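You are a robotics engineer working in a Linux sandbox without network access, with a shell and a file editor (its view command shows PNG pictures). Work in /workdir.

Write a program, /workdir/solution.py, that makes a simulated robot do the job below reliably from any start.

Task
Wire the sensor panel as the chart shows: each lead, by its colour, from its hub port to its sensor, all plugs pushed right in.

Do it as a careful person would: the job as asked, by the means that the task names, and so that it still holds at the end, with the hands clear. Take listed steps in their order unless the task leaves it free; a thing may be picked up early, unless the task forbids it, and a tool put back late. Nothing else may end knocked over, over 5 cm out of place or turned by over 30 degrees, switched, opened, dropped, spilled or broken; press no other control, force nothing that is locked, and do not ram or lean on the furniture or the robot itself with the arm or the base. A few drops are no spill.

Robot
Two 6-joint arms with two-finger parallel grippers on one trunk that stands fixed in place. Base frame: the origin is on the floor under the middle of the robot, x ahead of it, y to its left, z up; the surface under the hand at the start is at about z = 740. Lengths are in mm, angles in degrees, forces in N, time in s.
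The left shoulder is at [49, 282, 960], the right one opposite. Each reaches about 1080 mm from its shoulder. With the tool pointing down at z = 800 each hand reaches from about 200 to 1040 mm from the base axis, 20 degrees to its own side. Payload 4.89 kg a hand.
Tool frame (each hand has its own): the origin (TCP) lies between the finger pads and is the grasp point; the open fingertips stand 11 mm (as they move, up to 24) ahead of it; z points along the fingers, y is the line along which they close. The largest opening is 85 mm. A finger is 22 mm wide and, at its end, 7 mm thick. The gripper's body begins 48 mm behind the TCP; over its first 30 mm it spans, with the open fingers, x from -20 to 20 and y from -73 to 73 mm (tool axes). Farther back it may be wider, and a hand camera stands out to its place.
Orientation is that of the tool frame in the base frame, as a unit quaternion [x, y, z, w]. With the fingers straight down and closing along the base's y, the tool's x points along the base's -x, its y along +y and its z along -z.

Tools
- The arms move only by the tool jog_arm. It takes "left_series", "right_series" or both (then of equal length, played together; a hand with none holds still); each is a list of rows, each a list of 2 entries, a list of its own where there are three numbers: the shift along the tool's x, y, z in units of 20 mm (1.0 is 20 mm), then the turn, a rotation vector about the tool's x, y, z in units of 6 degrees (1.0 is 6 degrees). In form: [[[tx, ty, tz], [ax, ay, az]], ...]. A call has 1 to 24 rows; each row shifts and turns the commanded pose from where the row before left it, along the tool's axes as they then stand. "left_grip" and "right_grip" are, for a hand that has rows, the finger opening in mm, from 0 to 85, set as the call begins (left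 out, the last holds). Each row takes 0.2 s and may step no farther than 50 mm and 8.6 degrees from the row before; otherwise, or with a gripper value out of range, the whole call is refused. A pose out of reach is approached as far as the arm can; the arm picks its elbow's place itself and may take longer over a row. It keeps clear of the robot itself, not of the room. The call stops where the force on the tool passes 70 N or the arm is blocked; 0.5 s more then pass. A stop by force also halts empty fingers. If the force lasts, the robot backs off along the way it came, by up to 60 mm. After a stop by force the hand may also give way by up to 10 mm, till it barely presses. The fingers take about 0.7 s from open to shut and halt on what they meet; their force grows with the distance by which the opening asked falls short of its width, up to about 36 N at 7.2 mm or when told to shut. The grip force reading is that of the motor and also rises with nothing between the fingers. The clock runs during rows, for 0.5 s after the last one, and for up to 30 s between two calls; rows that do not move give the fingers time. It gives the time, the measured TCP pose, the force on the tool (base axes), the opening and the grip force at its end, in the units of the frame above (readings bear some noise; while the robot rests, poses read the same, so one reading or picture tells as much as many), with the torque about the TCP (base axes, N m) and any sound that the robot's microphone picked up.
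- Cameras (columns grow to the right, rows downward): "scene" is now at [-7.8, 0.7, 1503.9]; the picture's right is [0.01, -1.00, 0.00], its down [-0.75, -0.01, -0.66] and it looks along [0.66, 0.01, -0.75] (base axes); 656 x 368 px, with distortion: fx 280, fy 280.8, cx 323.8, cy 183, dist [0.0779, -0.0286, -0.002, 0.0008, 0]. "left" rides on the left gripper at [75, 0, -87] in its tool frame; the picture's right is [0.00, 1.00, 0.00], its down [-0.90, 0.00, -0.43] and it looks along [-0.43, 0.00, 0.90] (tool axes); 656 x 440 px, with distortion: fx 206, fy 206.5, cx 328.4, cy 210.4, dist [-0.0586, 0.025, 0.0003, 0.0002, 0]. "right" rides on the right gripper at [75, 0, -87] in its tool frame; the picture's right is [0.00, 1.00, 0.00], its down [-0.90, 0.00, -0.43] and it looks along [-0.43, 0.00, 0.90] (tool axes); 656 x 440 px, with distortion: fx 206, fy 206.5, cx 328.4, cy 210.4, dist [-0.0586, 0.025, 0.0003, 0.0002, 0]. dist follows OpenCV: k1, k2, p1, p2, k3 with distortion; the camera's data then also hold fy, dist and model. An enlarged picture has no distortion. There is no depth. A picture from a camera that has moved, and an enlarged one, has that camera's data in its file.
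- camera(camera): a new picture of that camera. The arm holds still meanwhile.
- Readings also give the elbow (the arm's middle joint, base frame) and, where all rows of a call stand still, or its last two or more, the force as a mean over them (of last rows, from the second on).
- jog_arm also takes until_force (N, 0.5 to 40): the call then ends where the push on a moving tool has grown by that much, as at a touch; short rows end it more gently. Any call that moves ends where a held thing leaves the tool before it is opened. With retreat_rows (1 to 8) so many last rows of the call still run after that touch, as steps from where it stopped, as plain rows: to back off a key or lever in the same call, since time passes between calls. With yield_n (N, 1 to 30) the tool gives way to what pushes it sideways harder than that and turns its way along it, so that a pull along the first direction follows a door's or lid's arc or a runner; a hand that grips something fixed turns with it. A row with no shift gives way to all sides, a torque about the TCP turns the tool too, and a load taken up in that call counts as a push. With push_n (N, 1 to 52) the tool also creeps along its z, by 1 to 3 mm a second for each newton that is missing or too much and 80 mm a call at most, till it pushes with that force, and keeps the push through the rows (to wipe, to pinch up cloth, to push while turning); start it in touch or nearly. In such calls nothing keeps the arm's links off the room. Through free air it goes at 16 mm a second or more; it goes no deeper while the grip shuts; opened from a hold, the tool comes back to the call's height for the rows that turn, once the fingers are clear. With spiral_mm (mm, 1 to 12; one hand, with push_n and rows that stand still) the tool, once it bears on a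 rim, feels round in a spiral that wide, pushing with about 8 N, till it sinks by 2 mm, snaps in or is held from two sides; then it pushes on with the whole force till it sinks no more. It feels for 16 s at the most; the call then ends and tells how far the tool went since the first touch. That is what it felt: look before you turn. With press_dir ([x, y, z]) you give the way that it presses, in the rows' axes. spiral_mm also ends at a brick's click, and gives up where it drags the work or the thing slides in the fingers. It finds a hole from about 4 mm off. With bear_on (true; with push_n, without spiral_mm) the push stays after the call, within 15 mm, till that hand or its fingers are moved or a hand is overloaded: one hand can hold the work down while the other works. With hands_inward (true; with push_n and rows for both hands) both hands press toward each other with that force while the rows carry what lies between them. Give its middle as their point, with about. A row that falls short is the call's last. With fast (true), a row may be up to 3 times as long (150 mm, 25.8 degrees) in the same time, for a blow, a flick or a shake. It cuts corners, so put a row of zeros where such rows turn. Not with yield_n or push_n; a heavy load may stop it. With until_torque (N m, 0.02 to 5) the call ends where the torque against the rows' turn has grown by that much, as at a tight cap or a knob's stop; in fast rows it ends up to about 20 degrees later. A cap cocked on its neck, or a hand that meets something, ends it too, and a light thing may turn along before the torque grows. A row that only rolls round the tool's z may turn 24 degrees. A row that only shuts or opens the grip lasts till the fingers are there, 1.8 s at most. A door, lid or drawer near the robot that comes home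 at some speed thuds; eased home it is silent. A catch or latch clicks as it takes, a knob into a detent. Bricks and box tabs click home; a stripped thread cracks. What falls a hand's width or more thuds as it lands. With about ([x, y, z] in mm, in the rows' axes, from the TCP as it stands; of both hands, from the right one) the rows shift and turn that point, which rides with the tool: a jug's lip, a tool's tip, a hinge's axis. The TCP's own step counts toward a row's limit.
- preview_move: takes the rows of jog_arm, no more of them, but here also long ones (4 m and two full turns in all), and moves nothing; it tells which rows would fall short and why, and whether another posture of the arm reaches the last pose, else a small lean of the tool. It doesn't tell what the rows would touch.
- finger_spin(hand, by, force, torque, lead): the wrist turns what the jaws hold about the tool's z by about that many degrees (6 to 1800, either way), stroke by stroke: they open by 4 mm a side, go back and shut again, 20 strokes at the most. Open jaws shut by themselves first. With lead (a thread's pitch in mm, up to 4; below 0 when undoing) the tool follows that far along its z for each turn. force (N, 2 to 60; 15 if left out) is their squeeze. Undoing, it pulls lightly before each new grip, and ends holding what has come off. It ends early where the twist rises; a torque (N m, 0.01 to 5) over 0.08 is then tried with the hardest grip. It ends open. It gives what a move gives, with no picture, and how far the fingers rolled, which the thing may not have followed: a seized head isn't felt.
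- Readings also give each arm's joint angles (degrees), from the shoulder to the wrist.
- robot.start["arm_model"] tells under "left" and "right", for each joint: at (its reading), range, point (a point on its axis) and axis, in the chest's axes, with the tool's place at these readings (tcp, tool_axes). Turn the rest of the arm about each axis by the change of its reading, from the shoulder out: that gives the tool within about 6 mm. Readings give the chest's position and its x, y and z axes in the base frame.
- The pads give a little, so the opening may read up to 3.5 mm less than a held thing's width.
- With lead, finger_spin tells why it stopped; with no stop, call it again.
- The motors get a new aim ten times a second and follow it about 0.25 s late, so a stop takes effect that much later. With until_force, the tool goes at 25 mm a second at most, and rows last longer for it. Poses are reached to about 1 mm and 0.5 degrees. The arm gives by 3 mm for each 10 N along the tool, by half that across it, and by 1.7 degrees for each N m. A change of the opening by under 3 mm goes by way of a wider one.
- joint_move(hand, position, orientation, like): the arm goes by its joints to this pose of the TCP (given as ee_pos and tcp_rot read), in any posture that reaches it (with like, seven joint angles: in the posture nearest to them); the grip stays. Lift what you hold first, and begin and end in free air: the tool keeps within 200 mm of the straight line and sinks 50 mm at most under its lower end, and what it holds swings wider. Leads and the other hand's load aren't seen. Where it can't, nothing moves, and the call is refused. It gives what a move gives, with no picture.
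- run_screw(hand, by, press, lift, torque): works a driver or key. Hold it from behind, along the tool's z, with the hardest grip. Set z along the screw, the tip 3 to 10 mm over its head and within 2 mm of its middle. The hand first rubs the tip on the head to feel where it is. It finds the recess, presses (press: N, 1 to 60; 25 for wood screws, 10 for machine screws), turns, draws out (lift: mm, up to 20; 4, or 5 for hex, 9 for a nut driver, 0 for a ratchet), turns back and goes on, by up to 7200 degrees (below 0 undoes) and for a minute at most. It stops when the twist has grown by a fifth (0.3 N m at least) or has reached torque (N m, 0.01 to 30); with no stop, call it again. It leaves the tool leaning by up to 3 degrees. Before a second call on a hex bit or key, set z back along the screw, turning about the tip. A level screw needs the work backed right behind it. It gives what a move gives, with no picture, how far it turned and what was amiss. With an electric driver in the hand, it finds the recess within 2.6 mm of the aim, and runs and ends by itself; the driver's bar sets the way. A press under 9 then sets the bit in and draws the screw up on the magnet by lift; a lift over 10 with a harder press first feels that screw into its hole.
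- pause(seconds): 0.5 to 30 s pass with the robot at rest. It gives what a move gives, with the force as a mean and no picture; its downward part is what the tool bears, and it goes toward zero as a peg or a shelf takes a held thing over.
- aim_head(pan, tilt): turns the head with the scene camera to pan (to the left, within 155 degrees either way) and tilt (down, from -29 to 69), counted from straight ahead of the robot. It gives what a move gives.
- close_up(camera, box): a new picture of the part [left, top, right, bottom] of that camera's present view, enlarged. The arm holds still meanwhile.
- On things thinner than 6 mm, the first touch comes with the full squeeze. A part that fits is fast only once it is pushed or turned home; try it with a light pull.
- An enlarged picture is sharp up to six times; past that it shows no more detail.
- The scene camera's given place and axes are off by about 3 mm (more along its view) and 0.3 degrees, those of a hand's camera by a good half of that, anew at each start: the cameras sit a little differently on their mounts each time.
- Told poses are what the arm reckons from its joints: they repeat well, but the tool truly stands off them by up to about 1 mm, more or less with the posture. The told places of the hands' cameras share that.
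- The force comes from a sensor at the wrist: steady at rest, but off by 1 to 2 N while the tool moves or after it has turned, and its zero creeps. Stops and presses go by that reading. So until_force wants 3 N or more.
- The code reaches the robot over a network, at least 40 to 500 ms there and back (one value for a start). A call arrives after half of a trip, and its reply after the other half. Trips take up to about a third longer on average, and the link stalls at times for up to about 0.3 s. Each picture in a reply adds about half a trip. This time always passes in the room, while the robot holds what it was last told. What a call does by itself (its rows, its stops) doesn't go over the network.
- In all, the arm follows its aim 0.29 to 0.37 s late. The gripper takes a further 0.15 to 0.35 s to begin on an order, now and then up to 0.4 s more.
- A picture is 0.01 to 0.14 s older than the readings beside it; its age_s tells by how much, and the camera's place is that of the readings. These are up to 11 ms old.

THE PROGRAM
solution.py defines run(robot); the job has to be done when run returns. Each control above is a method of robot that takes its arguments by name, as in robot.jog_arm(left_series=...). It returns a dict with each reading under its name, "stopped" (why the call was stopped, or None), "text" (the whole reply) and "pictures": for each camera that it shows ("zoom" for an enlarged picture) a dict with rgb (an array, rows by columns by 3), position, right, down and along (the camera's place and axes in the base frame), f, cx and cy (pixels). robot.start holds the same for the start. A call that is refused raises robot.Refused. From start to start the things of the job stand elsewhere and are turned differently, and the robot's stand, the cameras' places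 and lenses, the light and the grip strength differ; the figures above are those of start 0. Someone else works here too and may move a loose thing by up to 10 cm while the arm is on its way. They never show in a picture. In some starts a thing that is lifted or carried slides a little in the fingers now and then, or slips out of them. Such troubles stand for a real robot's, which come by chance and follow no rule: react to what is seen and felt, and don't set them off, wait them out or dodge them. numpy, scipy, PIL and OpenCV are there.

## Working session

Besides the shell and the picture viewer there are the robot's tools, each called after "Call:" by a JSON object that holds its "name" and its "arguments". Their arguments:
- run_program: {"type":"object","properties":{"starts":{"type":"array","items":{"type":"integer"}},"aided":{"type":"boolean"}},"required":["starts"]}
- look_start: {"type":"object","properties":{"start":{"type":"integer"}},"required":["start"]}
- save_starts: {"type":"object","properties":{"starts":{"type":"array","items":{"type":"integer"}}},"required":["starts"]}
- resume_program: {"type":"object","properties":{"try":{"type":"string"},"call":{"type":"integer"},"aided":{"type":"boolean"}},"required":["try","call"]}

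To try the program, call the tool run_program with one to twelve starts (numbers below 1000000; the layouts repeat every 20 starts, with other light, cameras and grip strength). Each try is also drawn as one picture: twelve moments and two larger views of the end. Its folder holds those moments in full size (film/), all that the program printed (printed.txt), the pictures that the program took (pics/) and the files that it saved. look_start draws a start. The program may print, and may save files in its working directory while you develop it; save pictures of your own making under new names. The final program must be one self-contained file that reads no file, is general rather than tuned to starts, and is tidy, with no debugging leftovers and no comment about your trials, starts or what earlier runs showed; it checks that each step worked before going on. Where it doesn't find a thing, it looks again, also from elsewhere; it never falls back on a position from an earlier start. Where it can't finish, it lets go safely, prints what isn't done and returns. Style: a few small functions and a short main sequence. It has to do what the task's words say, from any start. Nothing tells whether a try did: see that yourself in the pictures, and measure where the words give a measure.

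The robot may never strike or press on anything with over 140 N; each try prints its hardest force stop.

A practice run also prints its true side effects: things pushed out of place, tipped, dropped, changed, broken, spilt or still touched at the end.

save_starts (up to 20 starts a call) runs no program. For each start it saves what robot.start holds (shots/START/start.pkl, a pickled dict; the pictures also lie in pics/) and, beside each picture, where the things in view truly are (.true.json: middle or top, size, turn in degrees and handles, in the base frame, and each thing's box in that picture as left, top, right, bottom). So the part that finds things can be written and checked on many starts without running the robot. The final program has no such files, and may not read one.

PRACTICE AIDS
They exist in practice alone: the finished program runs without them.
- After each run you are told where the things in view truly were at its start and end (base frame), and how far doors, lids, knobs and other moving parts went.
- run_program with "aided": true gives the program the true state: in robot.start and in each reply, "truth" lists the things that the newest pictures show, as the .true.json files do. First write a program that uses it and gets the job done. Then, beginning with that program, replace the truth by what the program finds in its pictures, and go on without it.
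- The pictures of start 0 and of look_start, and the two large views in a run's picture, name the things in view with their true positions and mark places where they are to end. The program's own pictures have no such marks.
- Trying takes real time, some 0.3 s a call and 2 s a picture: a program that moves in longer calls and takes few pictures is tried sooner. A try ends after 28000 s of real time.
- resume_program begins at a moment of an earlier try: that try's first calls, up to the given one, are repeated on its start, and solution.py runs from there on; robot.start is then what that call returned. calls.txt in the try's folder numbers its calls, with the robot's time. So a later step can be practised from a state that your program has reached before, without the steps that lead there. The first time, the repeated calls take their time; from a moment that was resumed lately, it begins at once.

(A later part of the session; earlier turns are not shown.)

```bash
cd /workdir && cat src/e_job.py dev/hooks.py dev/build.sh dev/all.py
```

```text
# ---------------------------------------------------------------- the job

# A plug is held at this angle to the fingers, so that its cable passes by the gripper's body.
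LEAN = 42.0
DEEP_GRASP = Pose(np.array([0.0, 0.0, 19.0]), turn(0, LEAN, 0))
TABLE_GRASP = Pose(np.array([-5.5, 0.0, 23.7]), turn(0, LEAN, 0))

PLUGGING_AZIMUTH = {"left": 170, "right": 240}
APART = np.array([-80.0, 110.0, 0.0])      # from the right hand's plug to the left hand's, while both carry
WRIST_ROOM = 440.0                         # how far right of the panel the wall lets the wrist go


def holding(point, azimuth, lean=LEAN, grasp=DEEP_GRASP):
    """The tool's pose that puts the middle of a held plug at that point."""
    axes = attitude(azimuth, lean)
    return Pose(point - axes @ grasp.p, axes)


def raised(pose, height):
    return Pose(pose.p + height * UP, pose.R)


def pitch_of(axes):
    """The angle about y from z to the z of these axes."""
    return np.degrees(np.arctan2(axes[0, 2], axes[2, 2]))


def plugging_hand(jack):
    return "left" if jack < 7 else "right"


class Job:
    def __init__(self, robot):
        self.rig = Rig(robot)
        self.middle = np.array([660.0, 20.0, NOMINAL_TABLE])     # of the panel, on the table
        self.panel = {}       # its pose as each arm reckons it
        self.chart = {}
        self.held = {}        # for each hand that holds a plug, the plug's pose in the tool frame
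        self.filled = set()   # the jacks that have their plugs
        self.tried = []       # where plugs have been reached for

    # ---- looking round

    def park(self, *hands):
        self.rig.move(**{hand: Pose(np.array([480, self.middle[1] + 370 * SIDE[hand], 1100]), attitude(180))
                         for hand in hands})

    def survey(self):
        """Finds the panel, has each hand measure it, and reads the chart."""
        rig, middle = self.rig, self.middle + JACK_HEIGHT * UP
        self.park(*SIDE)
        rough = search_panel(rig.look("scene", block(middle, [200, 320, 0])), middle, 330)[1]
        for hand, side in SIDE.items():
            views = []
            for y, z, azimuth, lean in ((110, 130, -50, 0), (-70, 150, 50, 0), (0, 130, 0, -20), (0, 90, 0, 25)):
                rig.move(**{hand: Pose(placed(rough, [0, y * side, z]), attitude(180 + azimuth * side, lean))})
                views.append(rig.look(hand, placed(rough, JACKS * 1.15)))
            self.panel[hand], rig.mount_error[hand] = fit_panel(views, rough)
            self.middle = self.panel[hand].p - JACK_HEIGHT * UP
            rig.move(**{hand: Pose(rig.pose(hand).p + 150 * UP, attitude(180))})
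            self.park(hand)
        self.chart = decode_chart(rig.look("scene", placed(rough, block([290, 0, 120], [150, 290, 160]))))

    def find(self, colour):
        """The plug of that colour on the table that is best to pick up."""
        found = []
        for camera, side in (("scene", 1), ("scene", -1), *SIDE.items()):
            if camera in SIDE and found:
                break
            middle = self.middle + [20, 340 * side, PLUG_WIDTH / 2]
            if camera in SIDE:
                self.rig.move(**{camera: Pose(middle + [-20, -20 * side, 260], attitude(180))})
            view = self.rig.look(camera, block(middle, [250, 210, 0]))
            found += [(self.pick_cost(view, plug), plug) for plug in lying_plugs(view, colour, middle, 280, 2)
                      if clutter(view, plug, 11, 24) < 0.7]
            if camera in SIDE:
                self.park(camera)
        if not found:
            raise Trouble("its plugs are not to be seen")
        return min(found, key=lambda entry: entry[0])[1]

    def pick_cost(self, view, plug):
        wrist = plug.p - 200 * plug.R[:, 2]
        tries = sum(np.linalg.norm(plug.p - place) < 25 for place in self.tried)
        note("cand", plug.p, round(azimuth_of(plug.R[:, 2])), round(clutter(view, plug, 10, 21), 2))
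        return (plug.R[0, 2] + 20 * clutter(view, plug, 10, 21) + 4 * tries
                + 20 * (wrist[1] < self.middle[1] - WRIST_ROOM))

    # ---- taking hold

    def take(self, hand, colour, plug, axes, grasp, views, leeway):
        """Closes in on a plug from along the x of these axes, looking on the way, and grips it."""
        rig = self.rig
        for distance in (35, 0, 0, 0):
            aim = Pose(plug.p + distance * axes[:, 0], axes @ turn(0, pitch_of(axes.T @ plug.R), 0))
            rig.move(step=15, within=0.6, **{hand: compose(aim, inverse(grasp))})
            if distance:
                rig.grip(hand, 23 if grasp is not DEEP_GRASP else 34)
            views = [views[-1], rig.look(hand, placed(plug, block(0, [8, 18, 32])))]
            plug, agreement = fit_plug(views, colour, plug, leeway)
            if agreement < 0.7:
                raise Trouble("the plug is not where it was")
            if np.linalg.norm(plug.p - aim.p) < 3:
                break
        seen = compose(inverse(rig.pose(hand)), plug)
        self.held[hand] = Pose(seen.p * [1, 0, 1], turn(0, pitch_of(seen.R), 0))
        rig.grip(hand, 0)
        note("width", rig.width(hand), rig.reading[hand + "_grip_force"])
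        if not self.grips_plug(hand):
            raise Trouble("the fingers missed the plug")

    def grips_plug(self, hand):
        return hand in self.held and abs(self.rig.width(hand) - PLUG_WIDTH) < 3

    def check_hold(self, hand, colour):
        """Measures anew how the plug sits in the fingers."""
        tool = self.rig.pose(hand)
        guess = compose(tool, self.held[hand])
        view = self.rig.look(hand, placed(guess, block([0, 0, 3], [8, 14, 34])))
        plug, agreement = fit_plug([view], colour, guess, [1.0, 0.5, 3, 1, 3, 1])
        seen = compose(inverse(tool), plug)
        if agreement > 0.4:
            self.held[hand] = Pose(seen.p * [1, 0, 1], turn(0, pitch_of(seen.R), 0))
        if not self.grips_plug(hand):
            raise Trouble("the plug has slipped")

    def pick(self, colour):
        """Lifts the lead off the table by one plug."""
        rig, plug = self.rig, self.find(colour)
        hand = "left" if plug.p[1] > self.middle[1] else "right"
        self.tried.append(plug.p)
        rig.move(**{hand: Pose(plug.p + 200 * UP, attitude(180))})
        swing = rig.wrist_turn(hand, azimuth_of(plug.R[:, 2]))
        rig.move(**{hand: Pose(plug.p + 170 * UP, attitude(180 + swing / 2))})
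        rig.move(**{hand: holding(plug.p + 80 * UP, 180 + swing, LEAN - 90, TABLE_GRASP)})
        rig.grip(hand, 85)
        view = rig.look(hand, block(plug.p, [45, 45, 5]))
        near = lying_plugs(view, colour, plug.p, 50, 3)
        if not near:
            raise Trouble("the plug is not where it was")
        leeway = [1.5, 10, 10, 15, 1.5, 3]
        plug = fit_plug([view], colour, min(near, key=lambda other: gap(other, plug)[0]), leeway)[0]
        note("clutter", round(clutter(view, plug, 7.5, 21), 2))
        azimuth = 180 + swing + np.clip(wrapped(azimuth_of(plug.R[:, 2]) - 180 - swing), -8, 8)
        self.take(hand, colour, plug, lying(plug.p, azimuth).R, TABLE_GRASP, [view], leeway)
        rig.move(step=15, **{hand: raised(rig.pose(hand), 40)})
        rig.move(step=25, **{hand: holding(plug.p - 100 * plug.R[:, 2] + 290 * UP, 180 + swing / 2, -15)})

    def site(self, hand):
        """Where the free plug is to hang from this hand: over the table, on the hand's own side."""
        return self.middle + [-30, 300 * SIDE[hand], 64]

    def take_other_end(self, colour):
        """The empty hand takes the plug that hangs from the other."""
        rig, (holder,) = self.rig, self.held
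        taker, site = OTHER[holder], self.site(holder)
        upper, lower = 180 - 45 * SIDE[holder], 180 + 45 * SIDE[holder]
        rig.move(step=25, **{holder: holding(site + 63 * heading(upper) + 221 * UP, upper, -15, self.held[holder])})
        self.check_hold(holder, colour)
        rig.move(**{taker: holding(site + 130 * heading(lower) + 190 * UP, lower)})
        rig.move(**{taker: holding(site + 90 * heading(lower) + 20 * UP, lower)})
        rig.grip(taker, 85)
        rig.call("pause", seconds=4)
        view = rig.look(taker, block(site, 55))
        leeway = [10, 10, 10, 3, 3, 8]
        plug = fit_plug([view], colour, hanging_plug(view, colour, Pose(site, attitude(lower))), leeway)[0]
        self.take(taker, colour, plug, attitude(lower), DEEP_GRASP, [view], leeway)
        middle = self.middle + [-30, 230 * SIDE[holder], 220]
        rig.move(step=25, left=holding(middle + APART / 2, 145, 30), right=holding(middle - APART / 2, 230, 20))

    # ---- plugging in

    def jack(self, index):
        return placed(self.panel[plugging_hand(index)], JACKS[index])

    def over(self, hand, point, height):
        """The tool's pose that holds its plug upright, with the tip that far over a point."""
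        upright = Pose(point + (PIN_TIP[2] + height) * UP, attitude(PLUGGING_AZIMUTH[hand]))
        return compose(upright, inverse(self.held[hand]))

    def carry(self, sensor):
        """Both hands bring the lead over the sensor."""
        for right, left in ((170, 190), (45, 130)):
            self.rig.move(step=25, right=self.over("right", self.jack(sensor), right),
                          left=holding(self.jack(sensor) + APART + left * UP, 150))

    def plug_in(self, colour, index):
        rig, hand, jack = self.rig, plugging_hand(index), self.jack(index)
        rig.move(step=25, **{hand: self.over(hand, jack, 45)})
        for _ in range(3):
            rig.move(step=15, **{hand: self.over(hand, jack, 18)})
            self.check_hold(hand, colour)
            seen, clarity = spot_jack(rig.look(hand, block(jack + 8 * UP, 18)), jack, index < 7, 4)
            note("jack", seen - jack, round(clarity, 2))
            hole = seen if clarity > 0.8 else jack
            rig.move(step=10, within=0.5, **{hand: self.over(hand, hole, 2.5)})
            rig.heard = ""
            rig.jog({hand: rig.pose(hand)}, still=1, push_n=18, spiral_mm=5, press_dir=self.held[hand].R[:, 2].tolist())
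            tip = placed(compose(rig.pose(hand), self.held[hand]), PIN_TIP) - hole
            note("tip", tip, rig.force(hand), rig.heard)
            if "snap" in rig.heard and tip[2] < -10:
                self.filled.add(index)
                return self.let_go(hand)
        raise Trouble("the plug does not go in")

    def let_go(self, hand):
        """Opens the fingers, draws them back, and takes the hand out of the way."""
        rig = self.rig
        rig.grip(hand, 20)
        self.held.pop(hand, None)
        rig.jog({hand: nudged(rig.pose(hand), [0, 0, -60, 0, 0, 0])}, step=15)
        self.withdraw(hand)

    def withdraw(self, hand):
        rig, tool = self.rig, self.rig.pose(hand)
        if tool.p[2] < self.middle[2] + 240:
            rig.move(**{hand: raised(tool, self.middle[2] + 250 - tool.p[2])})
        joint = rig.reading[hand + "_joint angles"][-1]
        if abs(joint) > 120:
            rig.move(**{hand: nudged(rig.pose(hand), [0, 0, 0, 0, 0, SIDE[hand] * joint / 2])})
        self.park(hand)

    def unplug(self, index):
        rig, hand = self.rig, plugging_hand(index)
        seated = holding(self.jack(index) + 14 * UP, PLUGGING_AZIMUTH[hand])
        rig.move(**{hand: raised(nudged(seated, [0, 0, -60, 0, 0, 0]), 170)})
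        rig.grip(hand, 24)
        for back in (60, 0):
            rig.move(step=15, within=1, **{hand: nudged(seated, [0, 0, -back, 0, 0, 0])})
        self.held[hand] = DEEP_GRASP
        rig.grip(hand, 0)
        self.filled.remove(index)
        rig.jog({hand: raised(seated, 30)}, step=5)

    # ---- when something goes wrong

    def lift_clear(self, hand):
        """Raises the lead off the panel by the one plug that is held."""
        tool = self.rig.pose(hand)
        self.rig.move(step=25, **{hand: raised(tool, self.middle[2] + 260 - tool.p[2])})
        over = np.array([*tool.p[:2], self.middle[2] + 400])
        self.rig.move(step=25, **{hand: Pose(over, attitude(180 - 45 * SIDE[hand], 10))})
        self.rig.move(step=25, **{hand: Pose(self.site(hand) + 300 * UP, attitude(180 - 45 * SIDE[hand]))})

    def lay_down(self, hand):
        """Lays the lead back on the table, stretched out."""
        site = self.site(hand) * [1, 1, 0] + self.middle[2] * UP
        for x, height, lean in ((90, 300, -15), (40, 190, -30), (-70, 70, -48), (-90, 14, -48)):
            self.rig.move(step=20, **{hand: holding(site + [x, 0, height], 180, lean, TABLE_GRASP)})
        self.let_go(hand)

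    def recover(self, colour, start_over):
        """Leaves the lead either on the table or hanging from one hand."""
        self.rig.call("pause", seconds=2)
        lost = [hand for hand in SIDE if not self.grips_plug(hand)]
        plugged = [index for index in self.chart[colour] if index in self.filled]
        for hand in lost or ["left"]:
            self.let_go(hand)
        if plugged:
            for hand in list(self.held):
                self.let_go(hand)
            self.unplug(plugged[0])
        for hand in list(self.held):
            self.lift_clear(hand)
            if start_over:
                self.lay_down(hand)

    def wire(self, colour):
        port, sensor = self.chart[colour]
        for attempt in range(8):
            try:
                if attempt:
                    self.recover(colour, start_over=attempt % 3 == 0)
                if not self.held:
                    self.pick(colour)
                self.take_other_end(colour)
                self.carry(sensor)
                self.plug_in(colour, sensor)
                self.plug_in(colour, port)
                return
            except Trouble as trouble:
                print(f"{colour} lead: {trouble}")
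                note("TROUBLE", trouble)
        raise Trouble(f"the {colour} lead is not wired")


def run(robot):
    job = Job(robot)
    job.survey()
    for colour in sorted(job.chart, key=lambda colour: job.chart[colour][1]):
        job.wire(colour)
    job.rig.look("scene", block(job.middle + 70 * UP, [90, 190, 50]))
    print("done")


# ================================================================ development hooks
import pickle, traceback, time
np.set_printoptions(precision=1, suppress=True, linewidth=200)
STATE = {"n": 0, "rig": None, "fit": 0}
LOG = open("log.txt", "w")
def note(*a):
    print(f"[{STATE['rig'].reading['clock']:.0f}s c{STATE.get('calls')} p{STATE['n']}]" if STATE["rig"] else "", *a, file=LOG, flush=True)
_call, _look, _fit = Rig.call, Rig.look, fit_plug
def call(self, control, **a):
    STATE["rig"] = self
    r = _call(self, control, **a)
    STATE["calls"] = STATE.get("calls", 0) + 1
    extra = [l for l in r["text"].split("\n") if l and not l.startswith(("left_", "right_", "clock", "chest", "head", "left joints", "right joints", "picture"))]
    if control in ("jog_arm", "pause") and (extra or r["stopped"]): note("  ", " | ".join(extra).replace("; the commanded pose is now the measured one", ""))
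    return r
def truth_plugs(r, colour):
    T = r.get("truth") or []
    T = T["things"] if isinstance(T, dict) else T
    return [t for t in T if t["name"] == colour + " sensor plug"]
def look(self, camera, points):
    v = _look(self, camera, points)
    STATE["n"] += 1
    v.name = f"v{STATE['n']:03d}_{camera}"
    v.truth = {"truth": self.reading.get("truth")}
    v.tool = tuple(self.pose(camera)) if camera in SIDE else None
    cv2.imwrite(v.name + ".png", v.rgb[..., ::-1])
    pickle.dump(dict(pose=tuple(v.pose), focal=v.focal, middle=v.middle, truth=v.truth, tool=v.tool), open(v.name + ".pkl", "wb"))
    return v
def fit_plug(views, colour, guess, leeway, *more):
    plug, q = _fit(views, colour, guess, np.array(leeway, float), *more)
    v = views[-1]
    im = v.rgb.copy()
    for part in PLUG_PARTS:
        h = cv2.convexHull(v.project(placed(plug, part)).astype(np.float32))
        cv2.polylines(im, [(h * 16).astype(np.int32)], True, (0, 255, 255), 1, cv2.LINE_AA, 4)
    cv2.imwrite("f" + v.name[1:] + ".jpg", im[..., ::-1])
    pickle.dump(dict(views=[w.name for w in views], colour=colour, guess=tuple(guess), leeway=leeway, plug=tuple(plug)), open("f" + v.name[1:] + ".pkl", "wb"))
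    T = truth_plugs(v.truth, colour)
    c = placed(plug, [0, 0, 2.5])
    tr = ""
    if T:
        t = min(T, key=lambda t: np.linalg.norm(t["centre"] - c))
        tr = f"err {c - t['centre']} true tilt {t.get('tilt')} yaw {t.get('yaw', 0) % 90}"
    loc = compose(inverse(Pose(*v.tool)), plug) if v.tool else plug
    note("fit", v.name, colour, f"q{q:.2f}", "at", plug.p, "moved", compose(inverse(guess), plug).p, f"tilt {np.degrees(np.arccos(-plug.R[2, 2])):.1f} yaw {azimuth_of(plug.R[:, 1]) % 90:.0f}", "tool", loc.p, f"phi {np.degrees(np.arctan2(loc.R[0, 2], loc.R[2, 2])):.1f}", tr)
    return plug, q
Rig.call, Rig.look = call, look
def traced(name):
    f = getattr(Job, name)
    def g(self, *a, **k):
        note(">", name, *[x for x in a if isinstance(x, (str, int))])
        return f(self, *a, **k)
    setattr(Job, name, g)
for _n in [n for n in vars(Job) if n[0] != "_" and callable(getattr(Job, n)) and n not in ("over", "jack", "site", "pick_cost", "grips_plug", "park", "take", "check_hold", "withdraw")]: traced(_n)
_run = run
def run(robot):
    try:
        _run(robot)
    except Exception:
        note(traceback.format_exc())
        print("EXC", traceback.format_exc().split("\n")[-2])
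    note("end", round(time.process_time()), "s cpu")
#!/bin/bash
# usage: build.sh [final]
cd /workdir
if [ "$1" = final ]; then cat src/[a-y]_*.py > solution.py; else cat src/[a-y]_*.py dev/hooks.py $@ > solution.py; fi
python3 -m py_compile solution.py && wc -l solution.py
import sys,glob,pickle,time,json; sys.path.insert(0,'/workdir/dev')
for _f in sorted(glob.glob('/workdir/src/[a-y]_*.py')): exec(compile(open(_f).read(),_f,'exec'))
L=lambda f:pickle.load(open(f,'rb'))
np.set_printoptions(precision=2,suppress=True,linewidth=200)
def draw(view,plug,rgb=None,col=(0,255,255)):
    im=(view.rgb if rgb is None else rgb).copy()
    for part in PLUG_PARTS:
        h=cv2.convexHull(view.project(placed(plug,part)).astype(np.float32))
        cv2.polylines(im,[(h*16).astype(np.int32)],True,col,1,cv2.LINE_AA,4)
    return im
def tiles(ims,cols,w,out='/workdir/dev/t.png'):
    ims=[cv2.resize(i,(w,int(i.shape[0]*w/i.shape[1])),interpolation=cv2.INTER_AREA) for i in ims]
    H=max(i.shape[0] for i in ims); ims=[np.pad(i,((0,H-i.shape[0]),(0,0),(0,0))) for i in ims]
    ims+= [ims[0]*0]*(-len(ims)%cols)
    cv2.imwrite(out,np.vstack([np.hstack(ims[i:i+cols]) for i in range(0,len(ims),cols)])[...,::-1])
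def LV(path):
    d=L(path+'.pkl');v=View.__new__(View);v.rgb=np.ascontiguousarray(cv2.imread(path+'.png')[...,::-1])
    v.pose=Pose(*d['pose']);v.focal=d['focal'];v.middle=d['middle'];v.radial=(0,0);v.truth=d['truth'];v.tool=Pose(*d['tool']) if d['tool'] else None;v.name=path.split('/')[-1]
    return v
```

```bash
cd /workdir && ls runs/017_start26 | head -30; ls runs/017_start26 | wc -l; cd runs/017_start26; grep -v '^  File\|^    \|> let_go\|> carry\|> find\|> pick\|> take_o\|it sank and bears\|> plug_in' log.txt | cut -c1-220 | head -120
```

```text
calls.txt
f013_right.jpg
f013_right.pkl
f014_right.jpg
f014_right.pkl
f015_right.jpg
f015_right.pkl
f016_right.jpg
f016_right.pkl
f017_left.jpg
f017_left.pkl
f018_left.jpg
f018_left.pkl
f019_left.jpg
f019_left.pkl
f020_right.jpg
f020_right.pkl
f022_left.jpg
f022_left.pkl
f026_right.jpg
f026_right.pkl
f027_right.jpg
f027_right.pkl
f028_right.jpg
f028_right.pkl
f029_right.jpg
f029_right.pkl
f030_left.jpg
f030_left.pkl
f031_left.jpg
347
[0s c3 p0] > survey
[38s c26 p10] > wire yellow
[38s c28 p12] cand [ 523.5 -172.8  745.9] 179 0.0
[38s c28 p12] cand [ 787.1 -173.1  745.9] 359 0.0
[46s c33 p13] fit v013_right yellow q0.96 at [ 520.  -175.5  746. ] moved [ 0.  -0.   2.6] tilt 89.9 yaw 0 tool [-63.   -3.1  80.6] phi 42.0 err [ 0.5 -0.5  1. ] true tilt 90 yaw 0.0
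[46s c33 p13] clutter 0.0
[51s c37 p14] fit v014_right yellow q0.95 at [ 519.9 -175.6  745.9] moved [-0.1 -0.1  0.1] tilt 89.6 yaw 90 tool [-31.5   0.1  47.3] phi 41.7 err [ 0.4 -0.6  0.8] true tilt 90 yaw 0.0
[53s c39 p15] fit v015_right yellow q0.95 at [ 519.8 -175.7  745.3] moved [-0.6 -0.   0.1] tilt 89.8 yaw 0 tool [-5.4 -0.1 24.4] phi 42.3 err [ 0.3 -0.7  0.3] true tilt 90 yaw 0.0
[55s c40 p15] width 10.8 21.1
[61s c44 p16] fit v016_right yellow q0.46 at [ 567.1 -318.6 1025.2] moved [-0.1 -0.2 -0.1] tilt 57.3 yaw 45 tool [-5.5 -0.2 24.4] phi 42.2 err [ 0.6 -0.1 -0.2] true tilt 60 yaw 44.0
[73s c49 p17] fit v017_left yellow q0.96 at [ 613.7 -275.9  802.2] moved [-1.6 -0.1  3.1] tilt 0.7 yaw 41 tool [-53.1  -0.   97.3] phi 42.9 err [-0.4  1.1 -0.3] true tilt 3 yaw 35.0
[77s c52 p18] fit v018_left yellow q0.96 at [ 613.1 -275.2  802.5] moved [ 0.8  0.  -0.3] tilt 2.8 yaw 42 tool [-25.9  -0.1  41.5] phi 44.2 err [-1.   1.8  0. ] true tilt 3 yaw 35.0
[79s c54 p19] fit v019_left yellow q0.84 at [ 612.9 -275.3  802.5] moved [ 0.1 -0.2 -0. ] tilt 3.9 yaw 42 tool [-0.  -0.5 19. ] phi 43.2 err [-1.2  1.8  0. ] true tilt 3 yaw 35.0
[81s c55 p19] width 11.5 20.5
[92s c61 p20] fit v020_right yellow q0.55 at [696.2 159.6 815.7] moved [ 0.1 -0.   0.8] tilt 0.1 yaw 60 tool [-5. -0. 25.] phi 42.2 err [ 0.2  0.6 -0.8] true tilt 3 yaw 60.0
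[92s c62 p21] jack [-0.1 -0.8  0. ] 1.16
[101s c66 p21] tip [  1.9   3.4 -15.9] [ 0.5  1.8 -0.4] heard: snap
[113s c73 p22] fit v022_left yellow q0.65 at [599.   98.  814.6] moved [-0.2 -0.4  0.8] tilt 1.9 yaw 81 tool [ 0.3 -0.4 19.7] phi 44.1 err [-1.1 -0.1  0.1] true tilt 0 yaw 72.0
[113s c74 p23] jack [0.6 0.1 0. ] 1.49
[121s c76 p23] tip [ -1.3  -0.3 -14. ] [-1.2  2.5  0.5] heard: snap
[129s c80 p23] > wire red
[129s c82 p25] cand [ 584.9 -256.5  745.9] 172 0.0
[129s c82 p25] cand [ 849.7 -289.8  745.9] 351 0.0
[137s c87 p26] fit v026_right red q0.94 at [ 583.8 -259.3  745.7] moved [-0.2  0.   2.6] tilt 90.0 yaw 83 tool [-64.5  -2.3  77.8] phi 42.0 err [ 0.3 -0.   0.7] true tilt 90 yaw 83.0
[137s c87 p26] clutter 0.0
[143s c92 p27] fit v027_right red q0.95 at [ 583.7 -259.3  745.9] moved [ 0.1 -0.   0.1] tilt 89.9 yaw 83 tool [-32.3  -0.3  47.1] phi 41.9 err [ 0.2 -0.   0.9] true tilt 90 yaw 83.0
[144s c94 p28] fit v028_right red q0.94 at [ 583.6 -259.3  745.7] moved [-0.2 -0.   0.1] tilt 90.2 yaw 83 tool [-6.  -0.3 23.6] phi 42.1 err [ 0.1 -0.   0.7] true tilt 90 yaw 83.0
[147s c95 p28] width 10.8 20.4
[153s c99 p29] fit v029_right red q0.84 at [ 566.4 -318.3 1025. ] moved [0.1 0.2 1. ] tilt 57.6 yaw 45 tool [-5.3  0.2 24.3] phi 42.5 err [-0.1  0.2 -0.4] true tilt 57 yaw 45.0
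[166s c104 p30] fit v030_left red q0.96 at [ 608.  -280.5  802.6] moved [1.7 0.1 3. ] tilt 1.3 yaw 42 tool [-53.6  -7.4  97.3] phi 42.5 err [ 2.9 -0.5 -0.9] true tilt 4 yaw 36.0
[170s c107 p31] fit v031_left red q0.95 at [ 606.1 -278.7  803.2] moved [ 2.5 -0.3 -0.5] tilt 2.7 yaw 43 tool [-24.8  -0.5  40. ] phi 39.9 err [ 1.1  1.2 -0.3] true tilt 4 yaw 36.0
[172s c109 p32] fit v032_left red q0.95 at [ 607.9 -281.   802.7] moved [-2.9 -0.2  0.6] tilt 3.2 yaw 45 tool [-2.  -0.  21.6] phi 42.0 err [ 2.9 -1.1 -0.8] true tilt 4 yaw 36.0
[174s c110 p32] width 11.2 21.1
[185s c116 p33] fit v033_right red q0.89 at [694.  114.5 816.1] moved [-0.   0.2  0.6] tilt 0.2 yaw 60 tool [-4.9  0.2 24.7] phi 42.3 err [ 0.  -0.5 -0.4] true tilt 3 yaw 59.0
[185s c117 p34] jack [-0.2 -0.6  0. ] 1.16
[193s c121 p34] tip [  2.6   3.8 -15.5] [ 0.3  0.8 -0.8] heard: snap
[205s c128 p35] fit v035_left red q0.81 at [594.5  30.5 815.3] moved [0.8 0.3 0.1] tilt 1.1 yaw 80 tool [-1.4  0.3 21.2] phi 41.2 err [ 2.5  0.4 -0.2] true tilt 6 yaw 76.0
[205s c129 p36] jack [0.8 0.1 0. ] 1.7
[217s c132 p36] tip [  2.3  -0.9 -14.2] [-0.3  2.1  1.1] heard: snap
[225s c136 p36] > wire blue
[225s c137 p37] cand [544.9 298.5 745.9] 181 0.0
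[225s c137 p37] cand [813.8 295.5 745.9] 2 0.0
[232s c143 p39] fit v039_left blue q0.95 at [541.3 298.2 745.7] moved [-0.3  0.   2.6] tilt 90.0 yaw 90 tool [-62.6   0.3  80.5] phi 42.1 err [0.8 0.2 0.7] true tilt 90 yaw 89.0
[232s c143 p39] clutter 0.0
[238s c148 p40] fit v040_left blue q0.94 at [541.5 297.9 745.1] moved [-0.5 -0.3 -0.1] tilt 89.7 yaw 89 tool [-32.7  -0.6  47.3] phi 42.0 err [ 1.  -0.   0.1] true tilt 90 yaw 89.0
[240s c150 p41] fit v041_left blue q0.96 at [541.6 297.8 745.9] moved [ 0.7 -0.1 -0.2] tilt 89.6 yaw 89 tool [-5.1  0.3 23. ] phi 41.9 err [ 1.1 -0.1  0.9] true tilt 90 yaw 89.0
[242s c151 p41] width 10.8 20.2
[248s c155 p42] fit v042_left blue q0.90 at [ 566.8  371.8 1023.8] moved [-0.4  0.2  0.9] tilt 57.6 yaw 45 tool [-4.8  0.2 24. ] phi 42.8 err [0.3 0.2 0.5] true tilt 57 yaw 45.0
[261s c160 p43] fit v043_right blue q0.95 at [614.8 333.  801.9] moved [ 8.1 -0.4  1.8] tilt 0.3 yaw 47 tool [-56.9   2.5  99.9] phi 42.1 err [ 5.8  6.  -2.6] true tilt 4 yaw 37.0
[266s c164 p44] fit v044_right blue q0.95 at [609.5 327.6 803.8] moved [ 7.5  0.2 -1.9] tilt 1.5 yaw 44 tool [-21.6  -0.1  35.3] phi 40.9 err [ 0.5  0.7 -0.7] true tilt 4 yaw 37.0
[268s c166 p45] fit v045_right blue q0.96 at [608.1 326.8 803.6] moved [1.6 0.4 0.2] tilt 2.2 yaw 42 tool [ 1.3  0.2 17.9] phi 42.1 err [-0.9 -0.1 -0.9] true tilt 4 yaw 37.0
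[270s c167 p45] width 11.5 21.5
[280s c173 p46] fit v046_right blue q1.00 at [690.8  69.9 816.1] moved [-0.4  0.7  0.2] tilt 0.7 yaw 59 tool [ 1.2  0.7 18.2] phi 42.0 err [-1.2 -0.1 -0.4] true tilt 2 yaw 53.0
[280s c174 p47] jack [ 0.  -0.4  0. ] 1.09
[287s c176 p47] tip [  0.3   0.3 -14.4] [ 0.   1.8 -0.1] heard: snap
[298s c183 p48] fit v048_left blue q0.92 at [600.4 131.9 815.8] moved [-0.3  0.  -0.1] tilt 0.4 yaw 80 tool [-5.1  0.  24.1] phi 42.9 err [ 0.4 -0.1  0.3] true tilt 0 yaw 80.0
[298s c184 p49] jack [ 1.  -0.4  0. ] 1.65
[306s c188 p49] tip [  1.    0.2 -13.4] [0.2 3.1 1.6] heard: snap
[313s c192 p49] > wire green
[313s c194 p51] cand [ 607.4 -208.4  745.9] 170 0.0
[313s c194 p51] cand [ 871.5 -248.6  745.9] 350 0.0
[321s c199 p52] fit v052_right green q0.95 at [ 606.6 -211.   746. ] moved [0.1 0.1 2.6] tilt 89.9 yaw 81 tool [-64.7  -2.   77.7] phi 41.9 
[321s c199 p52] clutter 0.0
[326s c203 p53] fit v053_right green q0.95 at [ 606.7 -210.9  746.4] moved [ 0.4  0.1 -0.1] tilt 89.7 yaw 81 tool [-30.7   0.1  46.8] phi 42.1 
[328s c205 p54] fit v054_right green q0.96 at [ 606.7 -210.7  746.2] moved [-0.3  0.1  0.1] tilt 89.7 yaw 81 tool [-5.5  0.4 23.9] phi 42.0 
[330s c206 p54] width 10.8 21.1
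[337s c210 p55] fit v055_right green q0.56 at [ 566.4 -318.4 1024.6] moved [-0.1  0.1  0.7] tilt 57.9 yaw 45 tool [-5.1  0.1 24.5] phi 42.6 
[350s c215 p56] fit v056_left green q0.96 at [ 607.4 -280.9  799.3] moved [ 3.1 -0.3  2.8] tilt 2.5 yaw 46 tool [-51.8  -8.8  99.2] phi 42.4 
[356s c220 p57] fit v057_left green q0.96 at [ 606.7 -279.9  799.8] moved [ 1.1  0.2 -0.5] tilt 2.1 yaw 45 tool [-25.4   0.7  41.2] phi 42.7 
[357s c222 p58] fit v058_left green q0.95 at [ 606.1 -279.4  800. ] moved [ 0.8  0.  -0.2] tilt 2.1 yaw 43 tool [ 0.1  0.  18.8] phi 42.3 
[360s c223 p58] width 11.5 20.8
[370s c229 p59] fit v059_right green q0.88 at [690.1  25.  815.5] moved [0.  0.1 0.4] tilt 0.2 yaw 60 tool [-4.9  0.1 24.7] phi 42.7 
[370s c230 p60] jack [ 0.  -0.9  0. ] 1.19
[379s c234 p60] tip [  1.4   2.7 -15.9] [ 0.2  2.  -0.2] heard: snap
[390s c241 p61] fit v061_left green q0.87 at [592.9 -38.1 815.8] moved [-0.2  0.1  0.3] tilt 0.5 yaw 80 tool [ 0.2  0.1 19.2] phi 42.3 
[390s c242 p62] jack [0.6 0.  0. ] 1.55
[396s c244 p62] tip [  0.4  -0.2 -13.5] [-1.1  3.3  1.7] heard: snap
[404s c248 p62] > wire white
[404s c249 p63] cand [417.6 460.5 745.9] 248 0.48
[404s c249 p63] cand [523.2 253.7 745.9] 176 0.0
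[404s c249 p63] cand [754.6 180.6 745.9] 357 0.44
[404s c249 p63] cand [790.9 233.3 745.9] 357 0.27
[404s c250 p64] cand [ 416.4 -411.6  745.9] 101 0.5
[413s c255 p65] fit v065_left white q0.90 at [519.6 253.3 745.7] moved [-0.2 -0.   2.4] tilt 90.0 yaw 86 tool [-63.3  -0.5  79.5] phi 41.8 err [1.1 0.5 0.7] true tilt 90 yaw 86.0
[413s c255 p65] clutter 0.0
[417s c258 p66] fit v066_left white q0.90 at [519.6 253.4 745.8] moved [ 0.1  0.1 -0. ] tilt 89.9 yaw 86 tool [-31.3   0.2  47.4] phi 41.9 err [1.1 0.6 0.8] true tilt 90 yaw 86.0
[421s c262 p67] fit v067_left white q0.88 at [519.8 253.3 745.5] moved [-0.3 -0.1 -0.2] tilt 89.9 yaw 86 tool [-6.6  0.1 23.3] phi 42.0 err [1.3 0.4 0.5] true tilt 90 yaw 86.0
[422s c263 p67] width 10.8 20.5
[429s c267 p68] fit v068_left white q0.46 at [ 566.6  372.3 1024.6] moved [0.1 0.3 0.6] tilt 56.6 yaw 44 tool [-6.1  0.3 23.7] phi 41.6 err [0.2 0.8 0.2] true tilt 57 yaw 45.0
[442s c272 p69] fit v069_right white q0.23 at [524.2 370.2 800.9] moved [ 2.1 -3.4  9.5] tilt 1.7 yaw 44 tool [-27.4  92.6  75.2] phi 41.2 err [-83.8  44.1  -1.6] true tilt 3 yaw 35.0
[448s c277 p70] fit v070_right white q0.18 at [523.5 367.2 801.3] moved [ 2.6 -1.7 -0.5] tilt 2.9 yaw 45 tool [-23.9  -1.4  41.1] phi 41.7 err [-84.4  41.1  -1.2] true tilt 3 yaw 35.0
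[448s c277 p70] TROUBLE the plug is not where it was
[448s c277 p70] > recover white
[461s c282 p70] > lift_clear left
[467s c287 p71] fit v071_left white q0.56 at [ 565.8  371.3 1025.9] moved [ 0.2 -1.8  0.4] tilt 57.0 yaw 46 tool [-5.8 -1.8 23.9] phi 41.7 err [-0.6 -1.3  0.5] true tilt 58 yaw 45.0
[479s c292 p72] fit v072_right white q0.18 at [528.1 382.9 804.8] moved [ 5.2 -4.7  2.1] tilt 4.6 yaw 44 tool [-39.2  98.6  81.1] phi 39.8 err [-75.7  51.8   3.3] true tilt 3 yaw 34.0
[485s c296 p73] fit v073_right white q0.18 at [528.6 380.5 804.3] moved [ 1.3 -2.   0.6] tilt 8.6 yaw 44 tool [-23.7  -2.3  42.5] phi 40.6 err [-75.1  49.4   2.8] true tilt 3 yaw 34.0
[485s c296 p73] TROUBLE the plug is not where it was
[485s c296 p73] > recover white
[498s c301 p73] > lift_clear left
[504s c306 p74] fit v074_left white q0.38 at [ 567.5  371.5 1025.8] moved [-0.2  0.6 -0.1] tilt 56.5 yaw 45 tool [-6.   0.6 23.9] phi 41.5 err [ 0.  -0.   0.4] true tilt 57 yaw 45.0
[517s c311 p75] fit v075_right white q0.18 at [528.3 382.4 806.6] moved [ 4.3 -3.8  0.8] tilt 3.8 yaw 44 tool [-39.9  97.7  80.2] phi 40.5 err [-74.6  51.3   5.1] true tilt 3 yaw 34.0
[523s c316 p76] fit v076_right white q0.21 at [526.2 374.4 800.6] moved [ 7.2 -4.   6. ] tilt 4.9 yaw 43 tool [-15.7  -4.1  42.3] phi 41.9 err [-76.6  43.3  -0.8] true tilt 3 yaw 34.0
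[523s c316 p76] TROUBLE the plug is not where it was
[523s c316 p76] > recover white
[536s c322 p76] > lift_clear left
[541s c325 p76] > lay_down left
[557s c334 p77] cand [417.5 460.5 745.9] 248 0.49
[557s c334 p77] cand [514.4 330.2 745.9] 199 0.01
[557s c334 p77] cand [753.4 348.2 745.9] 349 0.18
[557s c334 p77] cand [754.7 180.7 745.9] 356 0.43
[557s c335 p78] cand [ 416.4 -411.6  745.9] 101 0.5
[566s c340 p79] fit v079_left white q0.90 at [506.5 327.  745.8] moved [-0.2  0.   2.1] tilt 89.9 yaw 14 tool [-58.4  -1.5  84.2] phi 42.2 err [ 0.1  0.4 -3.2] true tilt 72 yaw 11.0
[566s c340 p79] clutter 0.0
[572s c345 p80] fit v080_left white q0.90 at [506.5 327.  745.8] moved [0.1 0.  0.1] tilt 89.8 yaw 14 tool [-31.7  -0.8  47.2] phi 42.3 err [ 0.   0.4 -3.2] true tilt 72 yaw 11.0
[573s c347 p81] fit v081_left white q0.78 at [506.4 326.8 745.2] moved [-0.6 -0.1  0.1] tilt 89.5 yaw 14 tool [-5.8 -0.1 24. ] phi 41.5 err [-0.   0.2 -3.8] true tilt 72 yaw 11.0
[575s c348 p81] width 11.5 20.6
[582s c352 p82] fit v082_left white q0.52 at [ 566.3  373.5 1024.3] moved [-0.7  0.8  1.7] tilt 57.8 yaw 45 tool [-5.2  0.8 25.7] phi 42.7 err [ 0.8 -0.  -5. ] true tilt 39 yaw 37.0
[596s c358 p83] fit v083_right white q0.22 at [525.  373.8 799.4] moved [ 4.5 -4.3  9.1] tilt 0.9 yaw 43 tool [-29.8  95.2  78.6] phi 41.6 err [-73.   42.8 -18.1] true tilt 3 yaw 37.0
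[601s c362 p84] fit v084_right white q0.18 at [523.6 369.2 800.2] moved [ 4.2 -2.4 -0.8] tilt 1.6 yaw 42 tool [-23.5  -2.   39.2] phi 41.8 err [-74.4  38.2 -17.3] true tilt 3 yaw 37.0
```

View /workdir/start0/pics/000_scene.png

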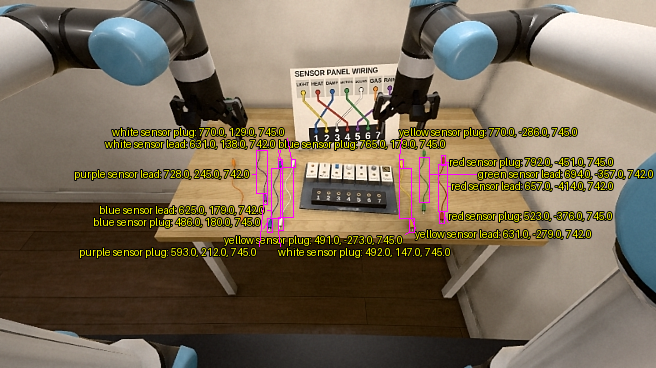

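```bash
cd /workdir && cat dev/tile.py && python3 dev/tile.py dev/t.png 4 400 runs/017_start26/f017_left.jpg runs/017_start26/f018_left.jpg runs/017_start26/f019_left.jpg runs/017_start26/f020_right.jpg runs/017_start26/f065_left.jpg runs/017_start26/f067_left.jpg runs/017_start26/f068_left.jpg runs/017_start26/f069_right.jpg runs/017_start26/f043_right.jpg runs/017_start26/f044_right.jpg runs/017_start26/f045_right.jpg runs/017_start26/f048_left.jpg
```

```text
import sys,cv2,numpy as np
# usage: tile.py out cols width files...
out=sys.argv[1];cols=int(sys.argv[2]);w=int(sys.argv[3]);fs=sys.argv[4:]
ims=[]
for f in fs:
    im=cv2.imread(f); h=int(im.shape[0]*w/im.shape[1]); im=cv2.resize(im,(w,h),interpolation=cv2.INTER_AREA if w<im.shape[1] else cv2.INTER_CUBIC)
    cv2.putText(im,f.split('/')[-1][:-4],(3,14),0,0.5,(0,0,0),3);cv2.putText(im,f.split('/')[-1][:-4],(3,14),0,0.5,(0,255,255),1); ims.append(im)
rows=[]
for i in range(0,len(ims),cols):
    r=ims[i:i+cols]; H=max(x.shape[0] for x in r)
    r=[np.pad(x,((0,H-x.shape[0]),(0,0),(0,0))) for x in r]+[np.zeros((H,w,3),np.uint8)]*(cols-len(r))
    rows.append(np.hstack(r))
cv2.imwrite(out,np.vstack(rows))
```

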